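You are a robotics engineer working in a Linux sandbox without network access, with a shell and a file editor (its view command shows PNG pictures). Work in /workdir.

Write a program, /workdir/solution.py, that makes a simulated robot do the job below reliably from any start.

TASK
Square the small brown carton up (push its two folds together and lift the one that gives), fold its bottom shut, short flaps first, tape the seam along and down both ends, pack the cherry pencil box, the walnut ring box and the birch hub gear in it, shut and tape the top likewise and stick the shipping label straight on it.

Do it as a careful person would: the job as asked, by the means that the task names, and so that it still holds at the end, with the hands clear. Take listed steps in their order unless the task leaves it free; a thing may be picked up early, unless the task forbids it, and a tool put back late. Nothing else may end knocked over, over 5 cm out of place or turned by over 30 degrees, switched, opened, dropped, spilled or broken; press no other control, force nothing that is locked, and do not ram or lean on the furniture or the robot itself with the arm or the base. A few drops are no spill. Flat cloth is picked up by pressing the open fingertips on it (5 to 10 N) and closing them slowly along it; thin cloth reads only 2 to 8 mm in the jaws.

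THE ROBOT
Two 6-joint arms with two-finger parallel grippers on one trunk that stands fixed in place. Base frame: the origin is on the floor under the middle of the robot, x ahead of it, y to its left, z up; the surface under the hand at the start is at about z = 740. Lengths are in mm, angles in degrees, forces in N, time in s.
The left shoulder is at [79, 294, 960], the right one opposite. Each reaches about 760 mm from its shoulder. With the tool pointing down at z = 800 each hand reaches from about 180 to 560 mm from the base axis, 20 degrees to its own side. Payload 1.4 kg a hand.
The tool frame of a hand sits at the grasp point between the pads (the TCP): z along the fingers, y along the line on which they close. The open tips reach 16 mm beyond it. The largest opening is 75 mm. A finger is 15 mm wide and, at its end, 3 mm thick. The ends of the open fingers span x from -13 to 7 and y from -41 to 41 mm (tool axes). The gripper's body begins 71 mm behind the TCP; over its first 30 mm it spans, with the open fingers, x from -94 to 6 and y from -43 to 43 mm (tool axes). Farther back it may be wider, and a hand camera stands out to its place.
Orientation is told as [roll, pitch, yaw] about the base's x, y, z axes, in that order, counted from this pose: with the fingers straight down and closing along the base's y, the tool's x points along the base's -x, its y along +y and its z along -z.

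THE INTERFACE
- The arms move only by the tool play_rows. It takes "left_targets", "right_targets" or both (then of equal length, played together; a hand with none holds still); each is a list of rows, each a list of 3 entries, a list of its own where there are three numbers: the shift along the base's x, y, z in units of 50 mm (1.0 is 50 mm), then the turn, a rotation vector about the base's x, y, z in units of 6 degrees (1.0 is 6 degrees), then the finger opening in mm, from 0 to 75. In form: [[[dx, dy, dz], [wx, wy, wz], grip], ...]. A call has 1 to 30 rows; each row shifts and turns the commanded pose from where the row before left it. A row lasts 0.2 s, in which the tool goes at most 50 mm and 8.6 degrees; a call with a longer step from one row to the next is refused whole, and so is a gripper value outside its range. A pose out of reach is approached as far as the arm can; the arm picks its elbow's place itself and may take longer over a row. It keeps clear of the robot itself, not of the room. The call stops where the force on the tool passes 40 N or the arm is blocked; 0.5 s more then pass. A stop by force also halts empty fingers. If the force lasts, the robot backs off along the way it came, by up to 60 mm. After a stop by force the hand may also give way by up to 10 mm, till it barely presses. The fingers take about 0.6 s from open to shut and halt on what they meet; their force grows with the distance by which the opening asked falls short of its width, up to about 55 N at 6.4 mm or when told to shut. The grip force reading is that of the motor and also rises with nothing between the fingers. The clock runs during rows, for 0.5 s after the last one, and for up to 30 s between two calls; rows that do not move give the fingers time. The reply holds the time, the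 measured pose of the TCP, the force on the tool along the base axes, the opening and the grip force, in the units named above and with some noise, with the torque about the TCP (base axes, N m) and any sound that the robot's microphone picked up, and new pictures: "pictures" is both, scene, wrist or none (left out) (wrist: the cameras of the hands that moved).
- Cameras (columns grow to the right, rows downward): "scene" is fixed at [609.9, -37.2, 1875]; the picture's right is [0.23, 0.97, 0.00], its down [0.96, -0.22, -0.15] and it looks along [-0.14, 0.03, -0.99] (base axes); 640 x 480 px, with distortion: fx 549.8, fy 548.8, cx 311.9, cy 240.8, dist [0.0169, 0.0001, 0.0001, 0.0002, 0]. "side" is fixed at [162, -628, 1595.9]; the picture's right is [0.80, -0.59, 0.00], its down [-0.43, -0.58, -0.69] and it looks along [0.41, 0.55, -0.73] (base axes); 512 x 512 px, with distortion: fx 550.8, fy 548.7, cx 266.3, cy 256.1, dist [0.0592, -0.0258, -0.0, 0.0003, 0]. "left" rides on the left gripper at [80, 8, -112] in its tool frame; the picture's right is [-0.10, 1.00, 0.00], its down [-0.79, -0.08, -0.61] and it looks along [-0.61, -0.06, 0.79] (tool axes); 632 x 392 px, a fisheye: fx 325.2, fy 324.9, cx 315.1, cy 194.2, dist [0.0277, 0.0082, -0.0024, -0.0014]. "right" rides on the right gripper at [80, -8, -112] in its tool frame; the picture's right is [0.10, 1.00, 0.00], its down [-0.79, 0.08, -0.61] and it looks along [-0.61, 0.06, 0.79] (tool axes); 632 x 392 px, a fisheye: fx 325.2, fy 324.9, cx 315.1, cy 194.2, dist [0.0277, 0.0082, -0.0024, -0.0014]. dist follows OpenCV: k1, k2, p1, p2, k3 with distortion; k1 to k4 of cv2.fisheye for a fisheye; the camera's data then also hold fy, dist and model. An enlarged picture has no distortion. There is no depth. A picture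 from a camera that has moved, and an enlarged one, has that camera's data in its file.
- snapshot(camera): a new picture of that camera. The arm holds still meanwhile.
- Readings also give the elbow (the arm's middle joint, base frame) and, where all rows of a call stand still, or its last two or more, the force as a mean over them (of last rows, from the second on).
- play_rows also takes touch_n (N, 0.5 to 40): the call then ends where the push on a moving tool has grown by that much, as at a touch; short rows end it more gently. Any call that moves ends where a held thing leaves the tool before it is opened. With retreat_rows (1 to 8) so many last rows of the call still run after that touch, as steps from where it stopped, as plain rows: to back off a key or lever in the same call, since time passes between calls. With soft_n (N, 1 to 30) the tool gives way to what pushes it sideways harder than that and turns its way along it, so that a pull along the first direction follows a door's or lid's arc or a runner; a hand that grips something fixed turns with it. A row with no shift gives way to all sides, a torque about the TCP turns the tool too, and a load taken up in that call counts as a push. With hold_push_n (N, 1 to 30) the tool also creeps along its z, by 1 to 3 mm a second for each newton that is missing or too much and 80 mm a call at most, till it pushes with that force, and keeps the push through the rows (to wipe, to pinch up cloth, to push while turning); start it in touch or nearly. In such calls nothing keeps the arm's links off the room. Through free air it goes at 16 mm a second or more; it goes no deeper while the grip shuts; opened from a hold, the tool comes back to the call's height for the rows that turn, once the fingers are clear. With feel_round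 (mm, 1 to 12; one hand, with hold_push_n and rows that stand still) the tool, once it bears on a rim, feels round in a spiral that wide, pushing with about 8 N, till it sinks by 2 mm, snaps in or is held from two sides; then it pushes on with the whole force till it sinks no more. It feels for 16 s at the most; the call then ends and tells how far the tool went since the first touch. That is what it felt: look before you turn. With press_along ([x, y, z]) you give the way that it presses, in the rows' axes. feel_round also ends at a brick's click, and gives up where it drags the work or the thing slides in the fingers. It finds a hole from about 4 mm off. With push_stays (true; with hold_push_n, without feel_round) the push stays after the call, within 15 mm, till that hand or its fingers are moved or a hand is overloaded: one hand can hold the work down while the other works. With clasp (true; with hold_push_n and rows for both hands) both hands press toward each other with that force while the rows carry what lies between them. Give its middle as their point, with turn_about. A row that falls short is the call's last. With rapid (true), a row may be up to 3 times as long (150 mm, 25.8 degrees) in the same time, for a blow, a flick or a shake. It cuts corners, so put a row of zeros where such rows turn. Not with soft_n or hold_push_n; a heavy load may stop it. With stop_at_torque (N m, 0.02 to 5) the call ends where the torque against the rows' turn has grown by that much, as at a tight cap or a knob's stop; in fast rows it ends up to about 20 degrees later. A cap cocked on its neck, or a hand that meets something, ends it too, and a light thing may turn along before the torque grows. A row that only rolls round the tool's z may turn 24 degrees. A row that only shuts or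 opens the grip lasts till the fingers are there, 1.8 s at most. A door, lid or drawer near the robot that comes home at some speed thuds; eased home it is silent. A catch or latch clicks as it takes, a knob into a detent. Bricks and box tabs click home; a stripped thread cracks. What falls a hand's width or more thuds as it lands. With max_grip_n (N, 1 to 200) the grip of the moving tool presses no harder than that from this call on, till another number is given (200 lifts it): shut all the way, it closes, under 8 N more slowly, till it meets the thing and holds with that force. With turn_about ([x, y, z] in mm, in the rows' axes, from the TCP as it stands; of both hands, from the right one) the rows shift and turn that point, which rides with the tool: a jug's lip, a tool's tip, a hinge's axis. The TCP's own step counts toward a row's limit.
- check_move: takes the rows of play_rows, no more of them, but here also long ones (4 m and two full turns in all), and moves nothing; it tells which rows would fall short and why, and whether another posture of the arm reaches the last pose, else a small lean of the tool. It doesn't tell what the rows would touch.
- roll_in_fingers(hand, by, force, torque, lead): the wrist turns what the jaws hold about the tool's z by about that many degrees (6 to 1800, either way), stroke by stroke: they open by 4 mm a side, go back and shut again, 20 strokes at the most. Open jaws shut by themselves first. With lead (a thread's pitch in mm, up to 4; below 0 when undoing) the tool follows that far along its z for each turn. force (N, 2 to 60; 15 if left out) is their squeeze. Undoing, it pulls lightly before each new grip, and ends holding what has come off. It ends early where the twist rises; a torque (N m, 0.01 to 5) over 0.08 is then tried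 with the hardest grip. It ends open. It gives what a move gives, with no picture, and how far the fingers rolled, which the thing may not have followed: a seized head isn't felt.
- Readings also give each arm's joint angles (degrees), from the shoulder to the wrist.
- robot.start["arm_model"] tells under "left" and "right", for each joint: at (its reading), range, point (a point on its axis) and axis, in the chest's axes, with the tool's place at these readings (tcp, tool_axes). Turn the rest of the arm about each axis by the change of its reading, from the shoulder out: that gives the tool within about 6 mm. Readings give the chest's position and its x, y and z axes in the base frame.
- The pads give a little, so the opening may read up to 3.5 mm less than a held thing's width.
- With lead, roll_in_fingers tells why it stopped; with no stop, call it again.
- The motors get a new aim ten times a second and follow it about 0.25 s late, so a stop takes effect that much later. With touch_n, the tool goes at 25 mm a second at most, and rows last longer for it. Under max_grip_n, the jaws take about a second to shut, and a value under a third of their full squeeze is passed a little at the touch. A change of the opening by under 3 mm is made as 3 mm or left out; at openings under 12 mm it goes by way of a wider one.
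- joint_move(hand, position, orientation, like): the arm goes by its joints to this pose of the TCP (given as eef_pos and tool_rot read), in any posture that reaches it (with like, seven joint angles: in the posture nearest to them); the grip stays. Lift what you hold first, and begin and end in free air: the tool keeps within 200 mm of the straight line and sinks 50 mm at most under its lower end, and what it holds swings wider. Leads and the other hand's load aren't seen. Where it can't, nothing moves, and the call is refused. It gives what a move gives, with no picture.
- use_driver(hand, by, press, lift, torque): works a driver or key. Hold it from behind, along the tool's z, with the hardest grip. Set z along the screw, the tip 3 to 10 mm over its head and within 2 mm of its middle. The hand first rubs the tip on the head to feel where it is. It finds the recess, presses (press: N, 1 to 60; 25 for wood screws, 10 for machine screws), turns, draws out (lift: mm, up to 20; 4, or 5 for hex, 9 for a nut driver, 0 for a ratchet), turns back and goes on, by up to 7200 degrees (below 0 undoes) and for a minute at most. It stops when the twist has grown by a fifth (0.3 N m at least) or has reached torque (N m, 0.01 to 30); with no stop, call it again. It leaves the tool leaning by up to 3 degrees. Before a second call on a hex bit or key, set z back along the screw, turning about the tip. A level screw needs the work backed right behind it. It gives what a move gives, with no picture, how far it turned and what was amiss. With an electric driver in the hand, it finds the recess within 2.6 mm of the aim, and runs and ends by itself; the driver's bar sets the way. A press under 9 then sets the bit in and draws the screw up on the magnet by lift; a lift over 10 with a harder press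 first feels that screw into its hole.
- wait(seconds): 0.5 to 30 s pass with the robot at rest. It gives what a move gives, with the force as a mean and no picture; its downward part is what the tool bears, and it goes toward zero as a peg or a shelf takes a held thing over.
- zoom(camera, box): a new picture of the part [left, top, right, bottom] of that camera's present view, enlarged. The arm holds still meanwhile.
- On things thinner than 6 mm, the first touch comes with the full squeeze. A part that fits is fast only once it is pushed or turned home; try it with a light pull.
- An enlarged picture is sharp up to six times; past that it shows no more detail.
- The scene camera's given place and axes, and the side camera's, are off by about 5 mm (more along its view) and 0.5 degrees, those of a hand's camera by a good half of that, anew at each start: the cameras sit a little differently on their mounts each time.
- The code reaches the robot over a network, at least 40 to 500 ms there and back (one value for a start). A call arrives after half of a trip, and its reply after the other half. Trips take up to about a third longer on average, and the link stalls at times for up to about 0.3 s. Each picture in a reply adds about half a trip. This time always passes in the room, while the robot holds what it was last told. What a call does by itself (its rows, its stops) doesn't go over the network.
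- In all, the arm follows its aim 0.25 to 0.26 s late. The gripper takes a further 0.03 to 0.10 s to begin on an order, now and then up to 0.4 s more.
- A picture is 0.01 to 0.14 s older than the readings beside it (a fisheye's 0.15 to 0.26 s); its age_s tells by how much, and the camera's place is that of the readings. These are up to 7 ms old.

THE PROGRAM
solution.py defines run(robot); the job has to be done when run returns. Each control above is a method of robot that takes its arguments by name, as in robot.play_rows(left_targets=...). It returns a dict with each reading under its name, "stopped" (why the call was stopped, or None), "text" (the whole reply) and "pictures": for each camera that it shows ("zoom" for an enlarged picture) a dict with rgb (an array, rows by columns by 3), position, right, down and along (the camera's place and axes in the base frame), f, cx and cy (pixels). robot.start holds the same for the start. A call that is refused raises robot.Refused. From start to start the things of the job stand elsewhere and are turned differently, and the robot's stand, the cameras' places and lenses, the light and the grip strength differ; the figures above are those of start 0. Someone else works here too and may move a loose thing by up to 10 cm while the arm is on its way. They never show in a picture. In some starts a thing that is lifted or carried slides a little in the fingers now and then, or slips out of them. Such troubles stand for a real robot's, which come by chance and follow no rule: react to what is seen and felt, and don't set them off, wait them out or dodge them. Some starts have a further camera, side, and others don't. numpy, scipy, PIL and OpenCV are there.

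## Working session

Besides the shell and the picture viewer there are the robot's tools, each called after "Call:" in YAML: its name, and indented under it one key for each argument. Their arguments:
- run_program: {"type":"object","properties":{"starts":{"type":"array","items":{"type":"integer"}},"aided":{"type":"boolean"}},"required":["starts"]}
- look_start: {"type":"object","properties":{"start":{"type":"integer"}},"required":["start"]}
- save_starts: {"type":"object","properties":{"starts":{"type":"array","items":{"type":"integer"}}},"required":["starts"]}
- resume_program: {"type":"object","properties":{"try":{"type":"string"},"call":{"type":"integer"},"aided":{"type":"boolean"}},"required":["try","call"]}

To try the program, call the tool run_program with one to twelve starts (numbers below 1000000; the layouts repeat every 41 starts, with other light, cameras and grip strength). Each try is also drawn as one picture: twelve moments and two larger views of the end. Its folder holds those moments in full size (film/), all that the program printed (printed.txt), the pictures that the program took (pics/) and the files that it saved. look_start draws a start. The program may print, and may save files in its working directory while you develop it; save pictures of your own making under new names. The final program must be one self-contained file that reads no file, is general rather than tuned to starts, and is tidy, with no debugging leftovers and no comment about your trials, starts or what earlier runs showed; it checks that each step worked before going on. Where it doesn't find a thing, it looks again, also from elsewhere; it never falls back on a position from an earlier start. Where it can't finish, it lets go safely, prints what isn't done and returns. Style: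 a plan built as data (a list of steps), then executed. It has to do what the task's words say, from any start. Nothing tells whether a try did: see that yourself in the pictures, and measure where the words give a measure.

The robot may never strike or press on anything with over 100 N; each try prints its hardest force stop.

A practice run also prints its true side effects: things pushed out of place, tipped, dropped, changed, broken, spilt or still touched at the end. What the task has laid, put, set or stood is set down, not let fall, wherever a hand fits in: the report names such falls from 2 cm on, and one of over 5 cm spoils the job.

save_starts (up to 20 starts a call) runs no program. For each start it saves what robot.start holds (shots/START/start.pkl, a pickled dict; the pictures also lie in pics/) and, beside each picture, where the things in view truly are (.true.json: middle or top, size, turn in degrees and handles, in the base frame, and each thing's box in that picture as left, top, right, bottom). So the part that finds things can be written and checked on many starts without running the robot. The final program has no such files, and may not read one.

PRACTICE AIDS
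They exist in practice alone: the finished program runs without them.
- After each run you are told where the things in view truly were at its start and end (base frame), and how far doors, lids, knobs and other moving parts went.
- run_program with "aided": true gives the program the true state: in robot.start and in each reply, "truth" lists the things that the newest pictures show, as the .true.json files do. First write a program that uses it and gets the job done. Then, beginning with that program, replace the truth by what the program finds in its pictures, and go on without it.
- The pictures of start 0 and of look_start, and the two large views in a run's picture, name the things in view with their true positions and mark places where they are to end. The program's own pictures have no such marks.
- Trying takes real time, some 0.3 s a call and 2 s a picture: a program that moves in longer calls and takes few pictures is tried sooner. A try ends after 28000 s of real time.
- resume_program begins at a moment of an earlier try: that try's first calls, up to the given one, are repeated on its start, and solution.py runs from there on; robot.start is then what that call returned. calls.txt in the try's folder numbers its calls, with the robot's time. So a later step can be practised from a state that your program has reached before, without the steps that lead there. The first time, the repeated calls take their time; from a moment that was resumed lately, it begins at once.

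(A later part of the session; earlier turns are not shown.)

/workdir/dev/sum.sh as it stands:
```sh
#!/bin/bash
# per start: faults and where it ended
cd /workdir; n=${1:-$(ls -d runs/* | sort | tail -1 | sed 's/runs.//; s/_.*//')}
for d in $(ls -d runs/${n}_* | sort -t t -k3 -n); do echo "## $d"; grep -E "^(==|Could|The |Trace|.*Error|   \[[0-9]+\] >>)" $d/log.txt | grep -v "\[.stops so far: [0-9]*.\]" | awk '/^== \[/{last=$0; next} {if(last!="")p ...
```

Call:
run_program:
  starts: [1,5,25,35]
  aided: true

```text
start 1: the program ran to its end; ended at 367 s after 240 calls; force stops 0; side effects: none; picture: runs/091_start1/film.png
truly, at the start (base frame, mm): small brown carton middle [315.0, 75.0, 742.0], turned -96.0 degrees; cherry pencil box middle [337.0, 422.0, 757.0], turned -174.0 degrees; small brown carton inside top [271.0, 80.0, 818.0], turned -96.0 degrees; walnut ring box middle [312.0, 278.0, 760.0], turned -54.0 degrees; birch hub gear middle [462.0, 230.0, 754.0], turned -117.0 degrees; shipping label middle [529.0, -356.0, 815.0], turned -70.0 degrees; small brown carton back wall middle [300.0, -74.0, 751.0], turned to 178.0 degrees (shut 90.0, open 0.0); small brown carton back bottom flap middle [211.0, -65.0, 751.0], turned to 0.0 degrees (shut 90.0, open 0.0); small brown carton right wall middle [296.0, -109.0, 744.0], turned to 2.0 degrees (shut 90.0, open 0.0); small brown carton right bottom flap middle [212.0, -100.0, 744.0], turned to -0.0 degrees (shut 90.0, open 0.0); small brown carton back top flap middle [388.0, -83.0, 751.0], turned to 0.0 degrees (shut 90.0, open 0.0); small brown carton right top flap middle [381.0, -118.0, 744.0], turned to -0.0 degrees (shut 90.0, open 0.0); small brown carton front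 bottom flap middle [227.0, 84.0, 742.0], turned to 0.0 degrees (shut 90.0, open 0.0); small brown carton left wall middle [319.0, 110.0, 748.0], turned to 2.0 degrees (shut 90.0, open 0.0); small brown carton left bottom flap middle [234.0, 119.0, 748.0], turned to 0.0 degrees (shut 90.0, open 0.0); small brown carton front top flap middle [403.0, 66.0, 742.0], turned to 0.0 degrees (shut 90.0, open 0.0)
truly, at the end (base frame, mm): small brown carton middle [418.0, 80.0, 742.0], turned -89.0 degrees; cherry pencil box middle [337.0, 422.0, 757.0], turned -174.0 degrees; small brown carton inside top [373.0, 79.0, 819.0], turned -89.0 degrees; walnut ring box middle [312.0, 278.0, 760.0], turned -54.0 degrees; birch hub gear middle [426.0, 317.0, 754.0], turned -150.0 degrees; shipping label middle [529.0, -356.0, 815.0], turned -70.0 degrees; red tape gun middle [339.0, -449.0, 769.0], turned 10.0 degrees; label feeder middle [553.0, -347.0, 777.0], turned -70.0 degrees; small brown carton left bottom flap middle [332.0, 114.0, 748.0], turned to 0.2 degrees (shut 90.0, open 0.0); small brown carton right bottom flap middle [335.0, -106.0, 744.0], turned to -0.1 degrees (shut 90.0, open 0.0); small brown carton left wall middle [417.0, 115.0, 748.0], turned to 2.0 degrees (shut 90.0, open 0.0); small brown carton right wall middle [420.0, -105.0, 744.0], turned to 2.0 degrees (shut 90.0, open 0.0); small brown carton back bottom flap middle [330.0, -71.0, 751.0], turned to 0.5 degrees (shut 90.0, open 0.0); small brown carton front bottom flap middle [329.0, 79.0, 742.0], turned to 0.1 degrees (shut 90.0, open 0.0); small brown carton back wall middle [419.0, -70.0, 751.0], turned to 178.0 degrees (shut 90.0, open 0.0); small brown carton left top flap middle [502.0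, 116.0, 748.0], turned to 0.2 degrees (shut 90.0, open 0.0)
truly, parts that move: small brown carton back wall turns from 90 (shut) to 0 (open) degrees: 178 at the start, 174.1 to 178 on the way, 178 at the end; small brown carton back bottom flap turns from 90 (shut) to 0 (open) degrees: 0 at the start, 0 to 0.5 on the way, 0.5 at the end; small brown carton right wall turns from 90 (shut) to 0 (open) degrees: 2 at the start, 2 to 5.9 on the way, 2 at the end; small brown carton right bottom flap turns from 90 (shut) to 0 (open) degrees: -0 at the start, -0.1 to -0 on the way, -0.1 at the end; small brown carton back top flap turns from 90 (shut) to 0 (open) degrees: 0 at the start, 0 to 0.5 on the way, 0.5 at the end; small brown carton right top flap turns from 90 (shut) to 0 (open) degrees: -0 at the start, -0.1 to -0 on the way, -0.1 at the end; small brown carton front bottom flap turns from 90 (shut) to 0 (open) degrees: 0 at the start, 0 to 0.1 on the way, 0.1 at the end; small brown carton left wall turns from 90 (shut) to 0 (open) degrees: 2 at the start, 2 to 5.9 on the way, 2 at the end

start 5: the program ran to its end; ended at 1279 s after 753 calls; force stops 0; side effects: none; picture: runs/091_start5/film.png
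truly, at the start (base frame, mm): small brown carton middle [403.0, -41.0, 742.0], turned -82.0 degrees; cherry pencil box middle [310.0, 231.0, 757.0], turned 133.0 degrees; small brown carton inside top [359.0, -48.0, 818.0], turned -82.0 degrees; walnut ring box middle [244.0, 106.0, 760.0], turned 24.0 degrees; birch hub gear middle [506.0, 180.0, 754.0], turned -45.0 degrees; shipping label middle [509.0, -378.0, 815.0], turned -66.0 degrees; small brown carton back bottom flap middle [336.0, -202.0, 751.0], turned to 0.0 degrees (shut 90.0, open 0.0); small brown carton front bottom flap middle [315.0, -54.0, 742.0], turned to 0.0 degrees (shut 90.0, open 0.0); small brown carton left bottom flap middle [314.0, -19.0, 748.0], turned to 0.0 degrees (shut 90.0, open 0.0); small brown carton right bottom flap middle [345.0, -237.0, 744.0], turned to -0.0 degrees (shut 90.0, open 0.0); small brown carton back wall middle [424.0, -190.0, 751.0], turned to 178.0 degrees (shut 90.0, open 0.0); small brown carton left wall middle [398.0, -7.0, 748.0], turned to 2.0 degrees (shut 90.0, open 0.0); small brown carton right wall middle [429.0, -225.0, 744.0], turned to 2.0 degrees (shut 90.0, open 0.0); small brown carton back top flap middle [512.0, -177.0, 751.0], turned to 0.0 degrees (shut 90.0, open 0.0); small brown carton front top flap middle [491.0, -29.0, 742.0], turned to 0.0 degrees (shut 90.0, open 0.0); small brown carton left top flap middle [482.0, 6.0, 748.0], turned to 0.0 degrees (shut 90.0, open 0.0)
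truly, at the end (base frame, mm): small brown carton middle [490.0, 9.0, 792.0], turned -40.0 degrees; cherry pencil box middle [444.0, -93.0, 764.0], turned 140.0 degrees; small brown carton inside top [441.0, -50.0, 748.0], turned -40.0 degrees; walnut ring box middle [473.0, -36.0, 766.0], turned -136.0 degrees; birch hub gear middle [516.0, -74.0, 761.0], turned -159.0 degrees; shipping label middle [317.0, -359.0, 1015.0], turned -7.0 degrees; label feeder middle [533.0, -368.0, 777.0], turned -66.0 degrees; small brown carton back top flap middle [416.0, -80.0, 843.0], turned to 90.1 degrees (shut 90.0, open 0.0); small brown carton back wall middle [392.0, -109.0, 792.0], turned to 89.9 degrees (shut 90.0, open 0.0); red tape gun middle [420.0, -550.0, 769.0], turned 4.0 degrees; small brown carton right top flap middle [498.0, -97.0, 839.0], turned to 90.0 degrees (shut 90.0, open 0.0); small brown carton right wall middle [527.0, -122.0, 792.0], turned to 90.1 degrees (shut 90.0, open 0.0); small brown carton left top flap middle [384.0, -3.0, 839.0], turned to 90.6 degrees (shut 90.0, open 0.0); small brown carton front top flap middle [466.0, -21.0, 843.0], turned to 90.3 degrees (shut 90.0, open 0.0); small brown carton left wall middle [355.0, 22.0, 792.0], turned to 90.1 degrees (shut 90.0, open 0.0); small brown carton back bottom flap middle [416.0, -80.0, 742.0], turned to 90.0 degrees (shut 90.0, open 0.0)
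truly, parts that move: small brown carton back bottom flap turns from 90 (shut) to 0 (open) degrees: 0 at the start, -23.9 to 90.3 on the way, 90 at the end; small brown carton front bottom flap turns from 90 (shut) to 0 (open) degrees: 0 at the start, -7.8 to 90.4 on the way, 90 at the end; small brown carton left bottom flap turns from 90 (shut) to 0 (open) degrees: 0 at the start, -6 to 166.7 on the way, 89.7 at the end; small brown carton right bottom flap turns from 90 (shut) to 0 (open) degrees: -0 at the start, -5.6 to 101.9 on the way, 89.7 at the end; small brown carton back wall turns from 90 (shut) to 0 (open) degrees: 178 at the start, 45 to 178 on the way, 89.9 at the end; small brown carton left wall turns from 90 (shut) to 0 (open) degrees: 2 at the start, 2 to 135 on the way, 90.1 at the end; small brown carton right wall turns from 90 (shut) to 0 (open) degrees: 2 at the start, 2 to 135 on the way, 90.1 at the end; small brown carton back top flap turns from 90 (shut) to 0 (open) degrees: 0 at the start, -2.7 to 90.4 on the way, 90.1 at the end

start 25: the program ran to its end; ended at 420 s after 232 calls; force stops 0; side effects: none; picture: runs/091_start25/film.png
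truly, at the start (base frame, mm): small brown carton middle [313.0, 95.0, 742.0], turned -79.0 degrees; cherry pencil box middle [456.0, 344.0, 757.0], turned 60.0 degrees; small brown carton inside top [269.0, 86.0, 818.0], turned -79.0 degrees; walnut ring box middle [281.0, 306.0, 760.0], turned 39.0 degrees; birch hub gear middle [214.0, 440.0, 754.0], turned -163.0 degrees; shipping label middle [578.0, -269.0, 815.0], turned -116.0 degrees; small brown carton back bottom flap middle [254.0, -70.0, 751.0], turned to 0.0 degrees (shut 90.0, open 0.0); small brown carton back wall middle [341.0, -53.0, 751.0], turned to 178.0 degrees (shut 90.0, open 0.0); small brown carton front bottom flap middle [226.0, 77.0, 742.0], turned to 0.0 degrees (shut 90.0, open 0.0); small brown carton left bottom flap middle [223.0, 113.0, 748.0], turned to 0.0 degrees (shut 90.0, open 0.0); small brown carton left wall middle [306.0, 129.0, 748.0], turned to 2.0 degrees (shut 90.0, open 0.0); small brown carton right bottom flap middle [265.0, -103.0, 744.0], turned to -0.0 degrees (shut 90.0, open 0.0); small brown carton right wall middle [348.0, -87.0, 744.0], turned to 2.0 degrees (shut 90.0, open 0.0); small brown carton back top flap middle [429.0, -36.0, 751.0], turned to 0.0 degrees (shut 90.0, open 0.0); small brown carton front top flap middle [400.0, 112.0, 742.0], turned to 0.0 degrees (shut 90.0, open 0.0); small brown carton left top flap middle [389.0, 145.0, 748.0], turned to 0.0 degrees (shut 90.0, open 0.0)
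truly, at the end (base frame, mm): small brown carton middle [415.0, 59.0, 742.0], turned -90.0 degrees; cherry pencil box middle [456.0, 344.0, 757.0], turned 60.0 degrees; small brown carton inside top [370.0, 59.0, 818.0], turned -90.0 degrees; walnut ring box middle [281.0, 306.0, 760.0], turned 39.0 degrees; birch hub gear middle [362.0, 358.0, 754.0], turned -180.0 degrees; shipping label middle [578.0, -269.0, 815.0], turned -116.0 degrees; red tape gun middle [335.0, -330.0, 769.0], turned 7.0 degrees; small brown carton right bottom flap middle [329.0, -126.0, 744.0], turned to -0.0 degrees (shut 90.0, open 0.0); small brown carton right wall middle [414.0, -127.0, 744.0], turned to 2.0 degrees (shut 90.0, open 0.0); small brown carton back bottom flap middle [325.0, -91.0, 751.0], turned to 0.4 degrees (shut 90.0, open 0.0); label feeder middle [601.0, -280.0, 777.0], turned -116.0 degrees; small brown carton back wall middle [414.0, -91.0, 751.0], turned to 178.0 degrees (shut 90.0, open 0.0); small brown carton left bottom flap middle [330.0, 94.0, 748.0], turned to 0.2 degrees (shut 90.0, open 0.0); small brown carton right top flap middle [499.0, -127.0, 744.0], turned to 0.1 degrees (shut 90.0, open 0.0); small brown carton left wall middle [415.0, 94.0, 748.0], turned to 2.0 degrees (shut 90.0, open 0.0); small brown carton back top flap middle [503.0, -92.0, 751.0], turned to 0.3 degrees (shut 90.0, open 0.0)
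truly, parts that move: small brown carton back bottom flap turns from 90 (shut) to 0 (open) degrees: 0 at the start, 0 to 0.4 on the way, 0.4 at the end; small brown carton back wall turns from 90 (shut) to 0 (open) degrees: 178 at the start, 173.9 to 178 on the way, 178 at the end; small brown carton front bottom flap turns from 90 (shut) to 0 (open) degrees: 0 at the start, 0 to 0.1 on the way, 0 at the end; small brown carton left bottom flap turns from 90 (shut) to 0 (open) degrees: 0 at the start, 0 to 0.2 on the way, 0.2 at the end; small brown carton left wall turns from 90 (shut) to 0 (open) degrees: 2 at the start, 2 to 6.1 on the way, 2 at the end; small brown carton right bottom flap turns from 90 (shut) to 0 (open) degrees: -0 at the start, -0 to 0.1 on the way, -0 at the end; small brown carton right wall turns from 90 (shut) to 0 (open) degrees: 2 at the start, 2 to 6.1 on the way, 2 at the end; small brown carton back top flap turns from 90 (shut) to 0 (open) degrees: 0 at the start, 0 to 0.3 on the way, 0.3 at the end

start 35: the program ran to its end; ended at 687 s after 426 calls; force stops 0; side effects: none; picture: runs/091_start35/film.png
truly, at the start (base frame, mm): cherry pencil box middle [352.0, 231.0, 757.0], turned 83.0 degrees; small brown carton inside top [482.0, -63.0, 818.0], turned -107.0 degrees; walnut ring box middle [491.0, 343.0, 760.0], turned 18.0 degrees; birch hub gear middle [699.0, -42.0, 754.0], turned -149.0 degrees; shipping label middle [695.0, -389.0, 815.0], turned -96.0 degrees; small brown carton back bottom flap middle [396.0, -194.0, 751.0], turned to 0.0 degrees (shut 90.0, open 0.0); small brown carton right bottom flap middle [390.0, -228.0, 744.0], turned to -0.0 degrees (shut 90.0, open 0.0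); small brown carton left bottom flap middle [453.0, -17.0, 748.0], turned to 0.0 degrees (shut 90.0, open 0.0); small brown carton front bottom flap middle [439.0, -50.0, 742.0], turned to 0.0 degrees (shut 90.0, open 0.0); small brown carton back wall middle [482.0, -219.0, 751.0], turned to 178.0 degrees (shut 90.0, open 0.0); small brown carton right wall middle [472.0, -253.0, 744.0], turned to 2.0 degrees (shut 90.0, open 0.0); small brown carton left wall middle [534.0, -42.0, 748.0], turned to 2.0 degrees (shut 90.0, open 0.0); small brown carton back top flap middle [567.0, -244.0, 751.0], turned to 0.0 degrees (shut 90.0, open 0.0); small brown carton right top flap middle [553.0, -277.0, 744.0], turned to -0.0 degrees (shut 90.0, open 0.0); small brown carton front top flap middle [609.0, -101.0, 742.0], turned to 0.0 degrees (shut 90.0, open 0.0); small brown carton left top flap middle [616.0, -66.0, 748.0], turned to 0.0 degrees (shut 90.0, open 0.0)
truly, at the end (base frame, mm): small brown carton middle [458.0, -101.0, 866.0], turned -16.0 degrees; cherry pencil box middle [383.0, 324.0, 757.0], turned 120.0 degrees; small brown carton inside top [479.0, -28.0, 911.0], turned -16.0 degrees; walnut ring box middle [491.0, 343.0, 760.0], turned 18.0 degrees; birch hub gear middle [447.0, 422.0, 754.0], turned -180.0 degrees; shipping label middle [695.0, -389.0, 815.0], turned -96.0 degrees; small brown carton front bottom flap middle [469.0, -65.0, 917.0], turned to 90.3 degrees (shut 90.0, open 0.0); small brown carton left bottom flap middle [409.0, -8.0, 913.0], turned to 90.0 degrees (shut 90.0, open 0.0); small brown carton right bottom flap middle [551.0, -48.0, 913.0], turned to 90.0 degrees (shut 90.0, open 0.0); small brown carton front top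 flap middle [458.0, -100.0, 778.0], turned to 1.5 degrees (shut 90.0, open 0.0); small brown carton left wall middle [372.0, 3.0, 866.0], turned to 89.5 degrees (shut 90.0, open 0.0); small brown carton back wall middle [501.0, 46.0, 866.0], turned to 90.5 degrees (shut 90.0, open 0.0); small brown carton back bottom flap middle [491.0, 9.0, 917.0], turned to 90.3 degrees (shut 90.0, open 0.0); small brown carton right wall middle [587.0, -58.0, 866.0], turned to 89.5 degrees (shut 90.0, open 0.0); red tape gun middle [548.0, -563.0, 769.0], turned 32.0 degrees
truly, parts that move: small brown carton back bottom flap turns from 90 (shut) to 0 (open) degrees: 0 at the start, -22.9 to 90.3 on the way, 90.3 at the end; small brown carton right bottom flap turns from 90 (shut) to 0 (open) degrees: -0 at the start, -5.6 to 98.3 on the way, 90 at the end; small brown carton left bottom flap turns from 90 (shut) to 0 (open) degrees: 0 at the start, -5.8 to 166.5 on the way, 90 at the end; small brown carton front bottom flap turns from 90 (shut) to 0 (open) degrees: 0 at the start, -6.3 to 90.3 on the way, 90.3 at the end; small brown carton back wall turns from 90 (shut) to 0 (open) degrees: 178 at the start, 45 to 178 on the way, 90.5 at the end; small brown carton right wall turns from 90 (shut) to 0 (open) degrees: 2 at the start, 2 to 135 on the way, 89.5 at the end; small brown carton left wall turns from 90 (shut) to 0 (open) degrees: 2 at the start, 2 to 135 on the way, 89.5 at the end; small brown carton back top flap turns from 90 (shut) to 0 (open) degrees: 0 at the start, -2.4 to 9.1 on the way, 0.6 at the end
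```

```bash
cd /workdir; dev/sum.sh 091 150 | grep -v heard
```

```text
## runs/091_start1
== [72] 4 open the flat carton t=127.6
   [108] >> ['stopped in row 9 (right hand): the arm was blocked; the commanded pose is now the measured one']
Could not open the flat carton: the move was cut short: stopped in row 9 (right hand): the arm was blocked; the commanded pose is now the measured one
   [134] >> ['stopped in row 8 (right hand): the arm was blocked (hand on something outside); the commanded pose is now the measured one']
Could not open the flat carton: the move was cut short: stopped in row 8 (right hand): the arm was blocked (hand on something outside); the commanded 
   [160] >> ['stopped in row 9 (right hand): the arm was blocked; the commanded pose is now the measured one']
Could not open the flat carton: the move was cut short: stopped in row 9 (right hand): the arm was blocked; the commanded pose is now the measured one
   [206] >> ['stopped in row 8 (right hand): the arm was blocked (hand on something outside); the commanded pose is now the measured one']
Could not open the flat carton: the move was cut short: stopped in row 8 (right hand): the arm was blocked (hand on something outside); the commanded 
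   [232] >> ['stopped in row 9 (right hand): the arm was blocked; the commanded pose is now the measured one']
Could not open the flat carton: the move was cut short: stopped in row 9 (right hand): the arm was blocked; the commanded pose is now the measured one
== GAVE UP
## runs/091_start5
== [296] 11 tape the bottom's seam along and down both ends t=524.9
== [612] 18 tape the top's seam along and down both ends t=1032.2
== [692] 21 stick the label on t=1173.2
Could not stick the label on: the fingers missed the label.
Could not stick the label on: the label is not to be seen.
Could not stick the label on: the label is not to be seen.
== GAVE UP
## runs/091_start25
== [66] 4 open the flat carton t=138.3
   [100] >> ['stopped in row 8 (right hand): the arm was blocked; the commanded pose is now the measured one']
Could not open the flat carton: the move was cut short: stopped in row 8 (right hand): the arm was blocked; the commanded pose is now the measured one
   [126] >> ['stopped in row 8 (right hand): the arm was blocked; the commanded pose is now the measured one']
Could not open the flat carton: the move was cut short: stopped in row 8 (right hand): the arm was blocked; the commanded pose is now the measured one
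   [152] >> ['stopped in row 8 (right hand): the arm was blocked; the commanded pose is now the measured one']
Could not open the flat carton: the move was cut short: stopped in row 8 (right hand): the arm was blocked; the commanded pose is now the measured one
   [198] >> ['stopped in row 8 (right hand): the arm was blocked; the commanded pose is now the measured one']
Could not open the flat carton: the move was cut short: stopped in row 8 (right hand): the arm was blocked; the commanded pose is now the measured one
   [224] >> ['stopped in row 8 (right hand): the arm was blocked; the commanded pose is now the measured one']
Could not open the flat carton: the move was cut short: stopped in row 8 (right hand): the arm was blocked; the commanded pose is now the measured one
== GAVE UP
## runs/091_start35
== [359] 11 tape the bottom's seam along and down both ends t=576.9
== [420] 13 turn the carton over t=None
Could not turn the carton over: the right arm cannot reach there.
== GAVE UP
```

```bash
cd /workdir; ls; wc -l src/*; ls runs | tail -8
```

```text
__pycache__
dev
pics
runs
shots
solution.py
src
src_bak1
src_bak2
src_bak3
src_bak4
src_bak5
start0
   179 src/a_geom.py
    50 src/a_solid.py
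   281 src/b_rig.py
   333 src/c_view.py
    62 src/d_box.py
    55 src/d_things.py
   245 src/e_job.py
    81 src/e_survey.py
   160 src/f_form.py
   179 src/g_flaps.py
   116 src/h_tape.py
    60 src/i_turn.py
    93 src/j_pack.py
   104 src/k_label.py
   108 src/m_plan.py
  2106 total
087_start22
088_start22
089_start22
090_start22
091_start1
091_start25
091_start35
091_start5
```

```bash
cd /workdir; cat src/b_rig.py
```

```text
# ----------------------------------------------------------------------------- motion

STICTION = vec(0.33, 0.4, 0.15, 1.05, 1.0, 0.78)    # degrees by which an unloaded joint trails its command
DRAG = vec(0.1, 0.13, 0.18, 0.35, 0.2, 0.2)         # and so many more for each N m on it
SAG = vec(0, 0, -0.27, 0, 0, 0)
STIFFNESS = vec(80, 80, 80, 10, 10, 10)             # N m per radian
FLEX = vec(0.1, 0.03, 0.06, 0.35, 0.2, 0.2)         # degrees per N m that the motors do not read
LEAD = 64                                           # a command much farther ahead of a free hand counts as blocked
RATES = vec(1.6, 1.3, 1.0, 0.9, 0.9, 0.6)           # how much of the tool's speed each joint takes up


class Fault(Exception):
    """A step did not work out."""


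class At:
    """A waypoint: the arm's working point at p, tool axes R, the opening, and the force and moment to exert."""

    def __init__(self, p=None, R=None, grip=None, push=None, twist=(0, 0, 0)):
        self.p, self.R, self.grip = p, R, grip
        self.push = push if push is None or len(push) == 6 else np.r_[push, twist]

    def after(self, last):
        return At(*(old if new is None else new for new, old in
                    zip((self.p, self.R, self.grip, self.push), (last.p, last.R, last.grip, last.push))))

    def toward(self, end, t):
        return At(self.p + t * (end.p - self.p), turn(t * turn_of(end.R @ self.R.T)) @ self.R,
                  end.grip, self.push + t * (end.push - self.push))


class Arm:
    """One arm: what it reads, where it truly is, and the command that gets its soft joints to a waypoint.

    Its error holds joint offsets, passing joint offsets, a shift of its foot, a shift of its hand
    and a turn of its camera; the pictures tell what they are."""

    DOUBT = np.r_[0.6, 0.7, 0.7, 2.8, 1.8, 1.8, [0.12] * 3, [0.25] * 3, [3] * 6, [0.25] * 3]

    def __init__(self, name, reply):
        self.name, self.point, self.load, self.cargo = name, TIP, None, None
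        self.error = np.zeros(21)
        self.read(reply)
        self.grip = min(75.0, self.width)
        self.resync()

    def doubt(self):
        """The error's covariance before any picture: joint offsets hardly show at a hand that points down."""
        tcp, _, origins, axes = forward(self.name, inverse(self.name, vec(400, 280 * SIDE[self.name], 800), DOWN))
        root = np.diag(self.DOUBT)
        root[12:15, :6] = -0.85 * np.radians(np.cross(axes, tcp - origins)).T * self.DOUBT[:6]
        return root @ root.T

    def read(self, reply):
        R = Rotation.from_euler('xyz', reply[self.name + '_tool_rot'], degrees=True).as_matrix() @ DOWN
        self.reading = np.array(reply[self.name + '_eef_pos'], float), R
        self.width = reply[self.name + '_width']
        self.force = np.array(reply[self.name + '_contact_force'], float)

    def resync(self):
        self.sent, self.lag, self.trim = self.reading, np.zeros(6), np.zeros(6)
        self.give = FLEX * self.torques(inverse(self.name, *self.reading), np.zeros(6))[0]
        self.q, self.push = self.angles(), np.zeros(6)

    def angles(self, error=None):
        error = self.error if error is None else error
        return inverse(self.name, *self.reading) + error[:6] + error[6:12] + self.give

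    def pose(self, q=None, error=None):
        """The true TCP and tool axes, as the arm stands or at other joint angles."""
        error = self.error if error is None else error
        tcp, R = forward(self.name, self.angles(error) if q is None else q)[:2]
        return tcp + error[12:15] + R @ error[15:18], R

    def at(self, q, push=(0, 0, 0)):
        tcp, R = self.pose(q)
        return At(tcp + R @ self.point, R, self.grip, push)

    @property
    def now(self):
        return self.at(self.angles(), self.push)

    @property
    def goal(self):
        return self.at(self.q, self.push)

    def joints(self, at):
        return inverse(self.name, at.p - at.R @ (self.point + self.error[15:18]) - self.error[12:15], at.R)

    def leeway(self, at):
        return leeway(self.joints(at) - self.error[:6])

    def balls(self):
        balls = arm_balls(self.name, self.q, self.grip)
        return balls if self.cargo is None else np.vstack([balls, placed(self.cargo, *self.pose(self.q))])

    def torques(self, q, push):
        """What the arm's own weight puts on each joint, and what each exerts for the load and the push."""
        tcp, R, origins, axes = forward(self.name, q)

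        def moment(force, p):
            return np.cross(axes, p - origins) @ force / 1000

        own = moment(-8 * Z, tcp + R @ vec(-35, 0, -105))
        own += sum(moment(-weight * Z, origins[k]) * (np.arange(6) < k) for k, weight in ((2, 12), (3, 7), (4, 4)))
        exerted = moment(push[:3], tcp + R @ self.point) + axes @ push[3:]
        if self.load:
            exerted += moment(self.load[0] * Z, tcp + R @ self.load[1])
        return own, exerted

    def command(self, at):
        """The pose to command so that the arm arrives at this waypoint and exerts its push."""
        q = self.joints(at)
        own, exerted = self.torques(q, at.push)
        friction = STICTION + DRAG * np.abs(own - exerted)
        self.lag, self.give = np.clip(self.lag + 8 * (q - self.q), -friction, friction), FLEX * (own - exerted)
        self.q, self.grip, self.push = q, at.grip, at.push
        q = q - self.error[:6] - self.error[6:12] - self.give
        leads = SAG + np.degrees(exerted / STIFFNESS) + np.linspace(1, 0, 6)[:, None] * (self.lag + self.trim)
        tcp, R = forward(self.name, np.clip(q + leads, LIMITS[:, 0], LIMITS[:, 1]))[:2]
        k = np.argmin(np.maximum(norm(tcp - forward(self.name, q)[0]), LEAD)) if norm(at.push[:3]) < 11 else 0
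        return tcp[k], R[k]

    def believe(self, error):
        self.q = self.q + (error - self.error)[:12].reshape(2, 6).sum(0)
        self.error = error


class Rig:
    """Both arms and the cameras."""

    def __init__(self, robot):
        self.robot, self.reply, self.rested = robot, robot.start, True
        self.arms = {hand: Arm(hand, robot.start) for hand in HANDS}
        self.left, self.right = self.arms[LEFT], self.arms[RIGHT]

    def call(self, control, **arguments):
        try:
            self.reply = getattr(self.robot, control)(**arguments)
        except self.robot.Refused as refusal:
            raise Fault(f'{control} was refused: {refusal}')
        for arm in self.arms.values():
            if arm.name + '_eef_pos' in self.reply:
                arm.read(self.reply)
        return self.reply

    def rest(self):
        """Lets the arms creep to a stop."""
        if not self.rested:
            self.call('wait', seconds=0.7)
        self.rested = True

    def move(self, speed=30, spin=6, rows=1, **legs):
        """Straight moves through waypoints, given by hand name; two hands keep step leg by leg."""
        legs = {hand: leg if isinstance(leg, list) else [leg] for hand, leg in legs.items()}
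        last = {hand: self.arms[hand].goal for hand in legs}
        paths = {hand: [] for hand in legs}
        for k in range(max(map(len, legs.values()))):
            ends = {hand: (leg[k] if k < len(leg) else At()).after(last[hand]) for hand, leg in legs.items()}
            n = int(np.ceil(max(max(rows, norm(ends[hand].p - last[hand].p) / speed,
                                    norm(turn_of(ends[hand].R @ last[hand].R.T)) / spin) for hand in legs)))
            for hand in legs:
                paths[hand] += [last[hand].toward(ends[hand], (i + 1) / n) for i in range(n)]
            last = ends
        self.play(paths)

    def commands(self, paths):
        """The poses to command, row by row, beginning with the present ones."""
        poses = {hand: [self.arms[hand].sent] for hand in paths}
        for hand in paths:
            self.arms[hand].q = self.arms[hand].angles()
        for points in zip(*paths.values()):
            steps = {hand: (poses[hand][-1], self.arms[hand].command(at)) for hand, at in zip(paths, points)}
            n = int(max(max(norm(b[0] - a[0]) / 49, norm(turn_of(b[1] @ a[1].T)) / 8.5) for a, b in steps.values())) + 1
            for hand, (a, b) in steps.items():
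                poses[hand] += [(*between(a, b, (k + 1) / n), float(self.arms[hand].grip)) for k in range(n)]
        return poses

    def play(self, paths, retry=True):
        """Plays one waypoint a row. A move that is cut short is a fault, unless it was merely blocked at its very end."""
        for hand, path in paths.items():
            if min(map(self.arms[hand].leeway, path)) < -3:
                raise Fault(f'the {hand} arm cannot reach there')
        poses, self.rested = self.commands(paths), False
        goals = {hand: arm.goal for hand, arm in self.arms.items()}
        for k in range(0, len(next(iter(poses.values()))) - 1, 30):
            part = {hand: rows[k:k + 31] for hand, rows in poses.items()}
            reply = self.call('play_rows', pictures='none', **{
                hand + '_targets': [[((b[0] - a[0]) / 50).tolist(), (turn_of(b[1] @ a[1].T) / 6).tolist(), b[2]]
                                    for a, b in zip(rows, rows[1:])] for hand, rows in part.items()})
            if reply['stopped']:
                for arm in self.arms.values():
                    arm.resync()
                if retry and 'blocked' in reply['stopped'] and all(norm(self.arms[hand].now.p - goals[hand].p) < 35 for hand in paths):
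                    return self.play({hand: [self.arms[hand].goal.toward(at, t) for t in (0.5, 1, 1)] for hand, at in goals.items()}, False)
                raise Fault(f"the move was cut short: {reply['stopped']}")
            short = re.search(r'(left|right) hand out of reach.*?row (\d+).*?short by ([\d.]+) mm and ([\d.]+)', reply['text'])
            for hand, rows in part.items():
                a, b = rows[int(short[2]) - 1:][:2] if short else rows[-2:]
                missing = max(float(short[3]) / (norm(b[0] - a[0]) + 1), float(short[4]) / 9) if short and short[1] == hand else 0
                self.arms[hand].sent = between(a, b, max(1 - missing, 0))
            if short:
                for hand in paths:
                    self.arms[hand].q = self.arms[hand].angles()
                raise Fault(f'the {short[1]} arm cannot reach there')

    def settle(self, *hands, within=2.0):
        """Works off what friction and sag have left of the last move, for hands that touch nothing."""
        for _ in range(3):
            self.rest()
            off = [self.arms[hand] for hand in hands if norm(self.arms[hand].now.p - self.arms[hand].goal.p) > within]
            for arm in off:
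                short = arm.q - arm.angles()
                arm.trim = np.clip(arm.trim + np.where(short * arm.lag > 0, short, 0), -5, 5)
            if off:
                self.move(**{arm.name: At() for arm in off})

    def glide(self, spin=8, **corners):
        """Moves by the joints, through the given joint angles."""
        paths = {}
        for hand, (qs, grip) in corners.items():
            arm = self.arms[hand]
            paths[hand] = [At(grip=grip).after(arm.at(q)) for q in joint_path([arm.q, *qs], spin)]
        n = max(map(len, paths.values()))
        self.play({hand: path + path[-1:] * (n - len(path)) for hand, path in paths.items()})

    def gap(self, hand, q, opening, blocks):
        """How far the arm, and what it carries, is from everything else at these joint angles."""
        arm = self.arms[hand]
        balls = arm_balls(hand, q, opening)
        if arm.cargo is not None:
            balls = np.concatenate([balls, placed(arm.cargo, *forward(hand, q)[:2])], -2)
        joints = forward(hand, q)[2]
        ahead = ((joints[..., 4, :] - joints[..., 0, :]) * unit(joints[..., 1, :] - joints[..., 0, :])).sum(-1)
        gaps = [(balls[..., 2] - balls[..., 3]).min(-1) - TABLE, gap_to_trunk(balls), ahead - 60,
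                gap_between(balls, self.arms[OTHER[hand]].balls())] + [block.gap(balls) for block in blocks]
        return np.min(gaps, 0)

    def route(self, hand, end, opening, blocks, margin=30):
        """Joint angles to pass through, so as to reach the end with room to spare."""
        start = self.arms[hand].q
        ends = self.gap(hand, np.array([start, end]), opening, blocks)
        random = np.random.default_rng(0)
        routes = [[start, end]]
        for wide in np.linspace(0.15, 1, 400):
            hub = (start + end) / 2 + wide * (random.normal(size=6) * (25, 20, 25, 30, 25, 30) + (-10, -25, -20, 15, 0, 0))
            a, b = random.uniform(0.4, 1, 2)
            vias = [q + t * (hub - (start + end) / 2) + t * random.uniform() * ((start + end) / 2 - q)
                    for q, t in ((start, a), (end, b))]
            routes.append([start, *np.clip(vias, LIMITS[:, 0] + 8, LIMITS[:, 1] - 8), end])
        best, spare = None, -np.inf
        for route in sorted(routes, key=lambda r: np.abs(np.diff(r, axis=0) * RATES).max(1).sum()):
            q = joint_path(route, 5)
            need = np.minimum(margin, np.minimum(ends[0] + 0.5 * np.abs((q - start) * RATES).max(1),
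                                                 ends[1] + 0.5 * np.abs((q - end) * RATES).max(1)) - 3)
            left = (self.gap(hand, q, opening, blocks) - need).min()
            if left > spare:
                best, spare = route[1:], left
            if left >= 0:
                break
        if spare < -margin / 2:
            raise Fault(f'the {hand} arm finds no free way')
        return best

    def travel(self, hand, to, blocks=(), spin=8):
        """Through free air to a waypoint, or to joint angles."""
        arm = self.arms[hand]
        end, grip = (arm.joints(to), arm.grip if to.grip is None else to.grip) if isinstance(to, At) else (to, arm.grip)
        self.eyes.forget(hand)
        arm.trim = np.zeros(6)
        self.glide(spin, **{hand: (self.route(hand, end, max(grip, arm.grip), blocks), grip)})


def between(a, b, t):
    return a[0] + t * (b[0] - a[0]), turn(t * turn_of(b[1] @ a[1].T)) @ a[1]


def joint_path(corners, step):
    return np.vstack([np.linspace(a, b, int(np.abs((b - a) * RATES).max() / step) + 2)[1:]
                      for a, b in zip(corners, corners[1:])])
```

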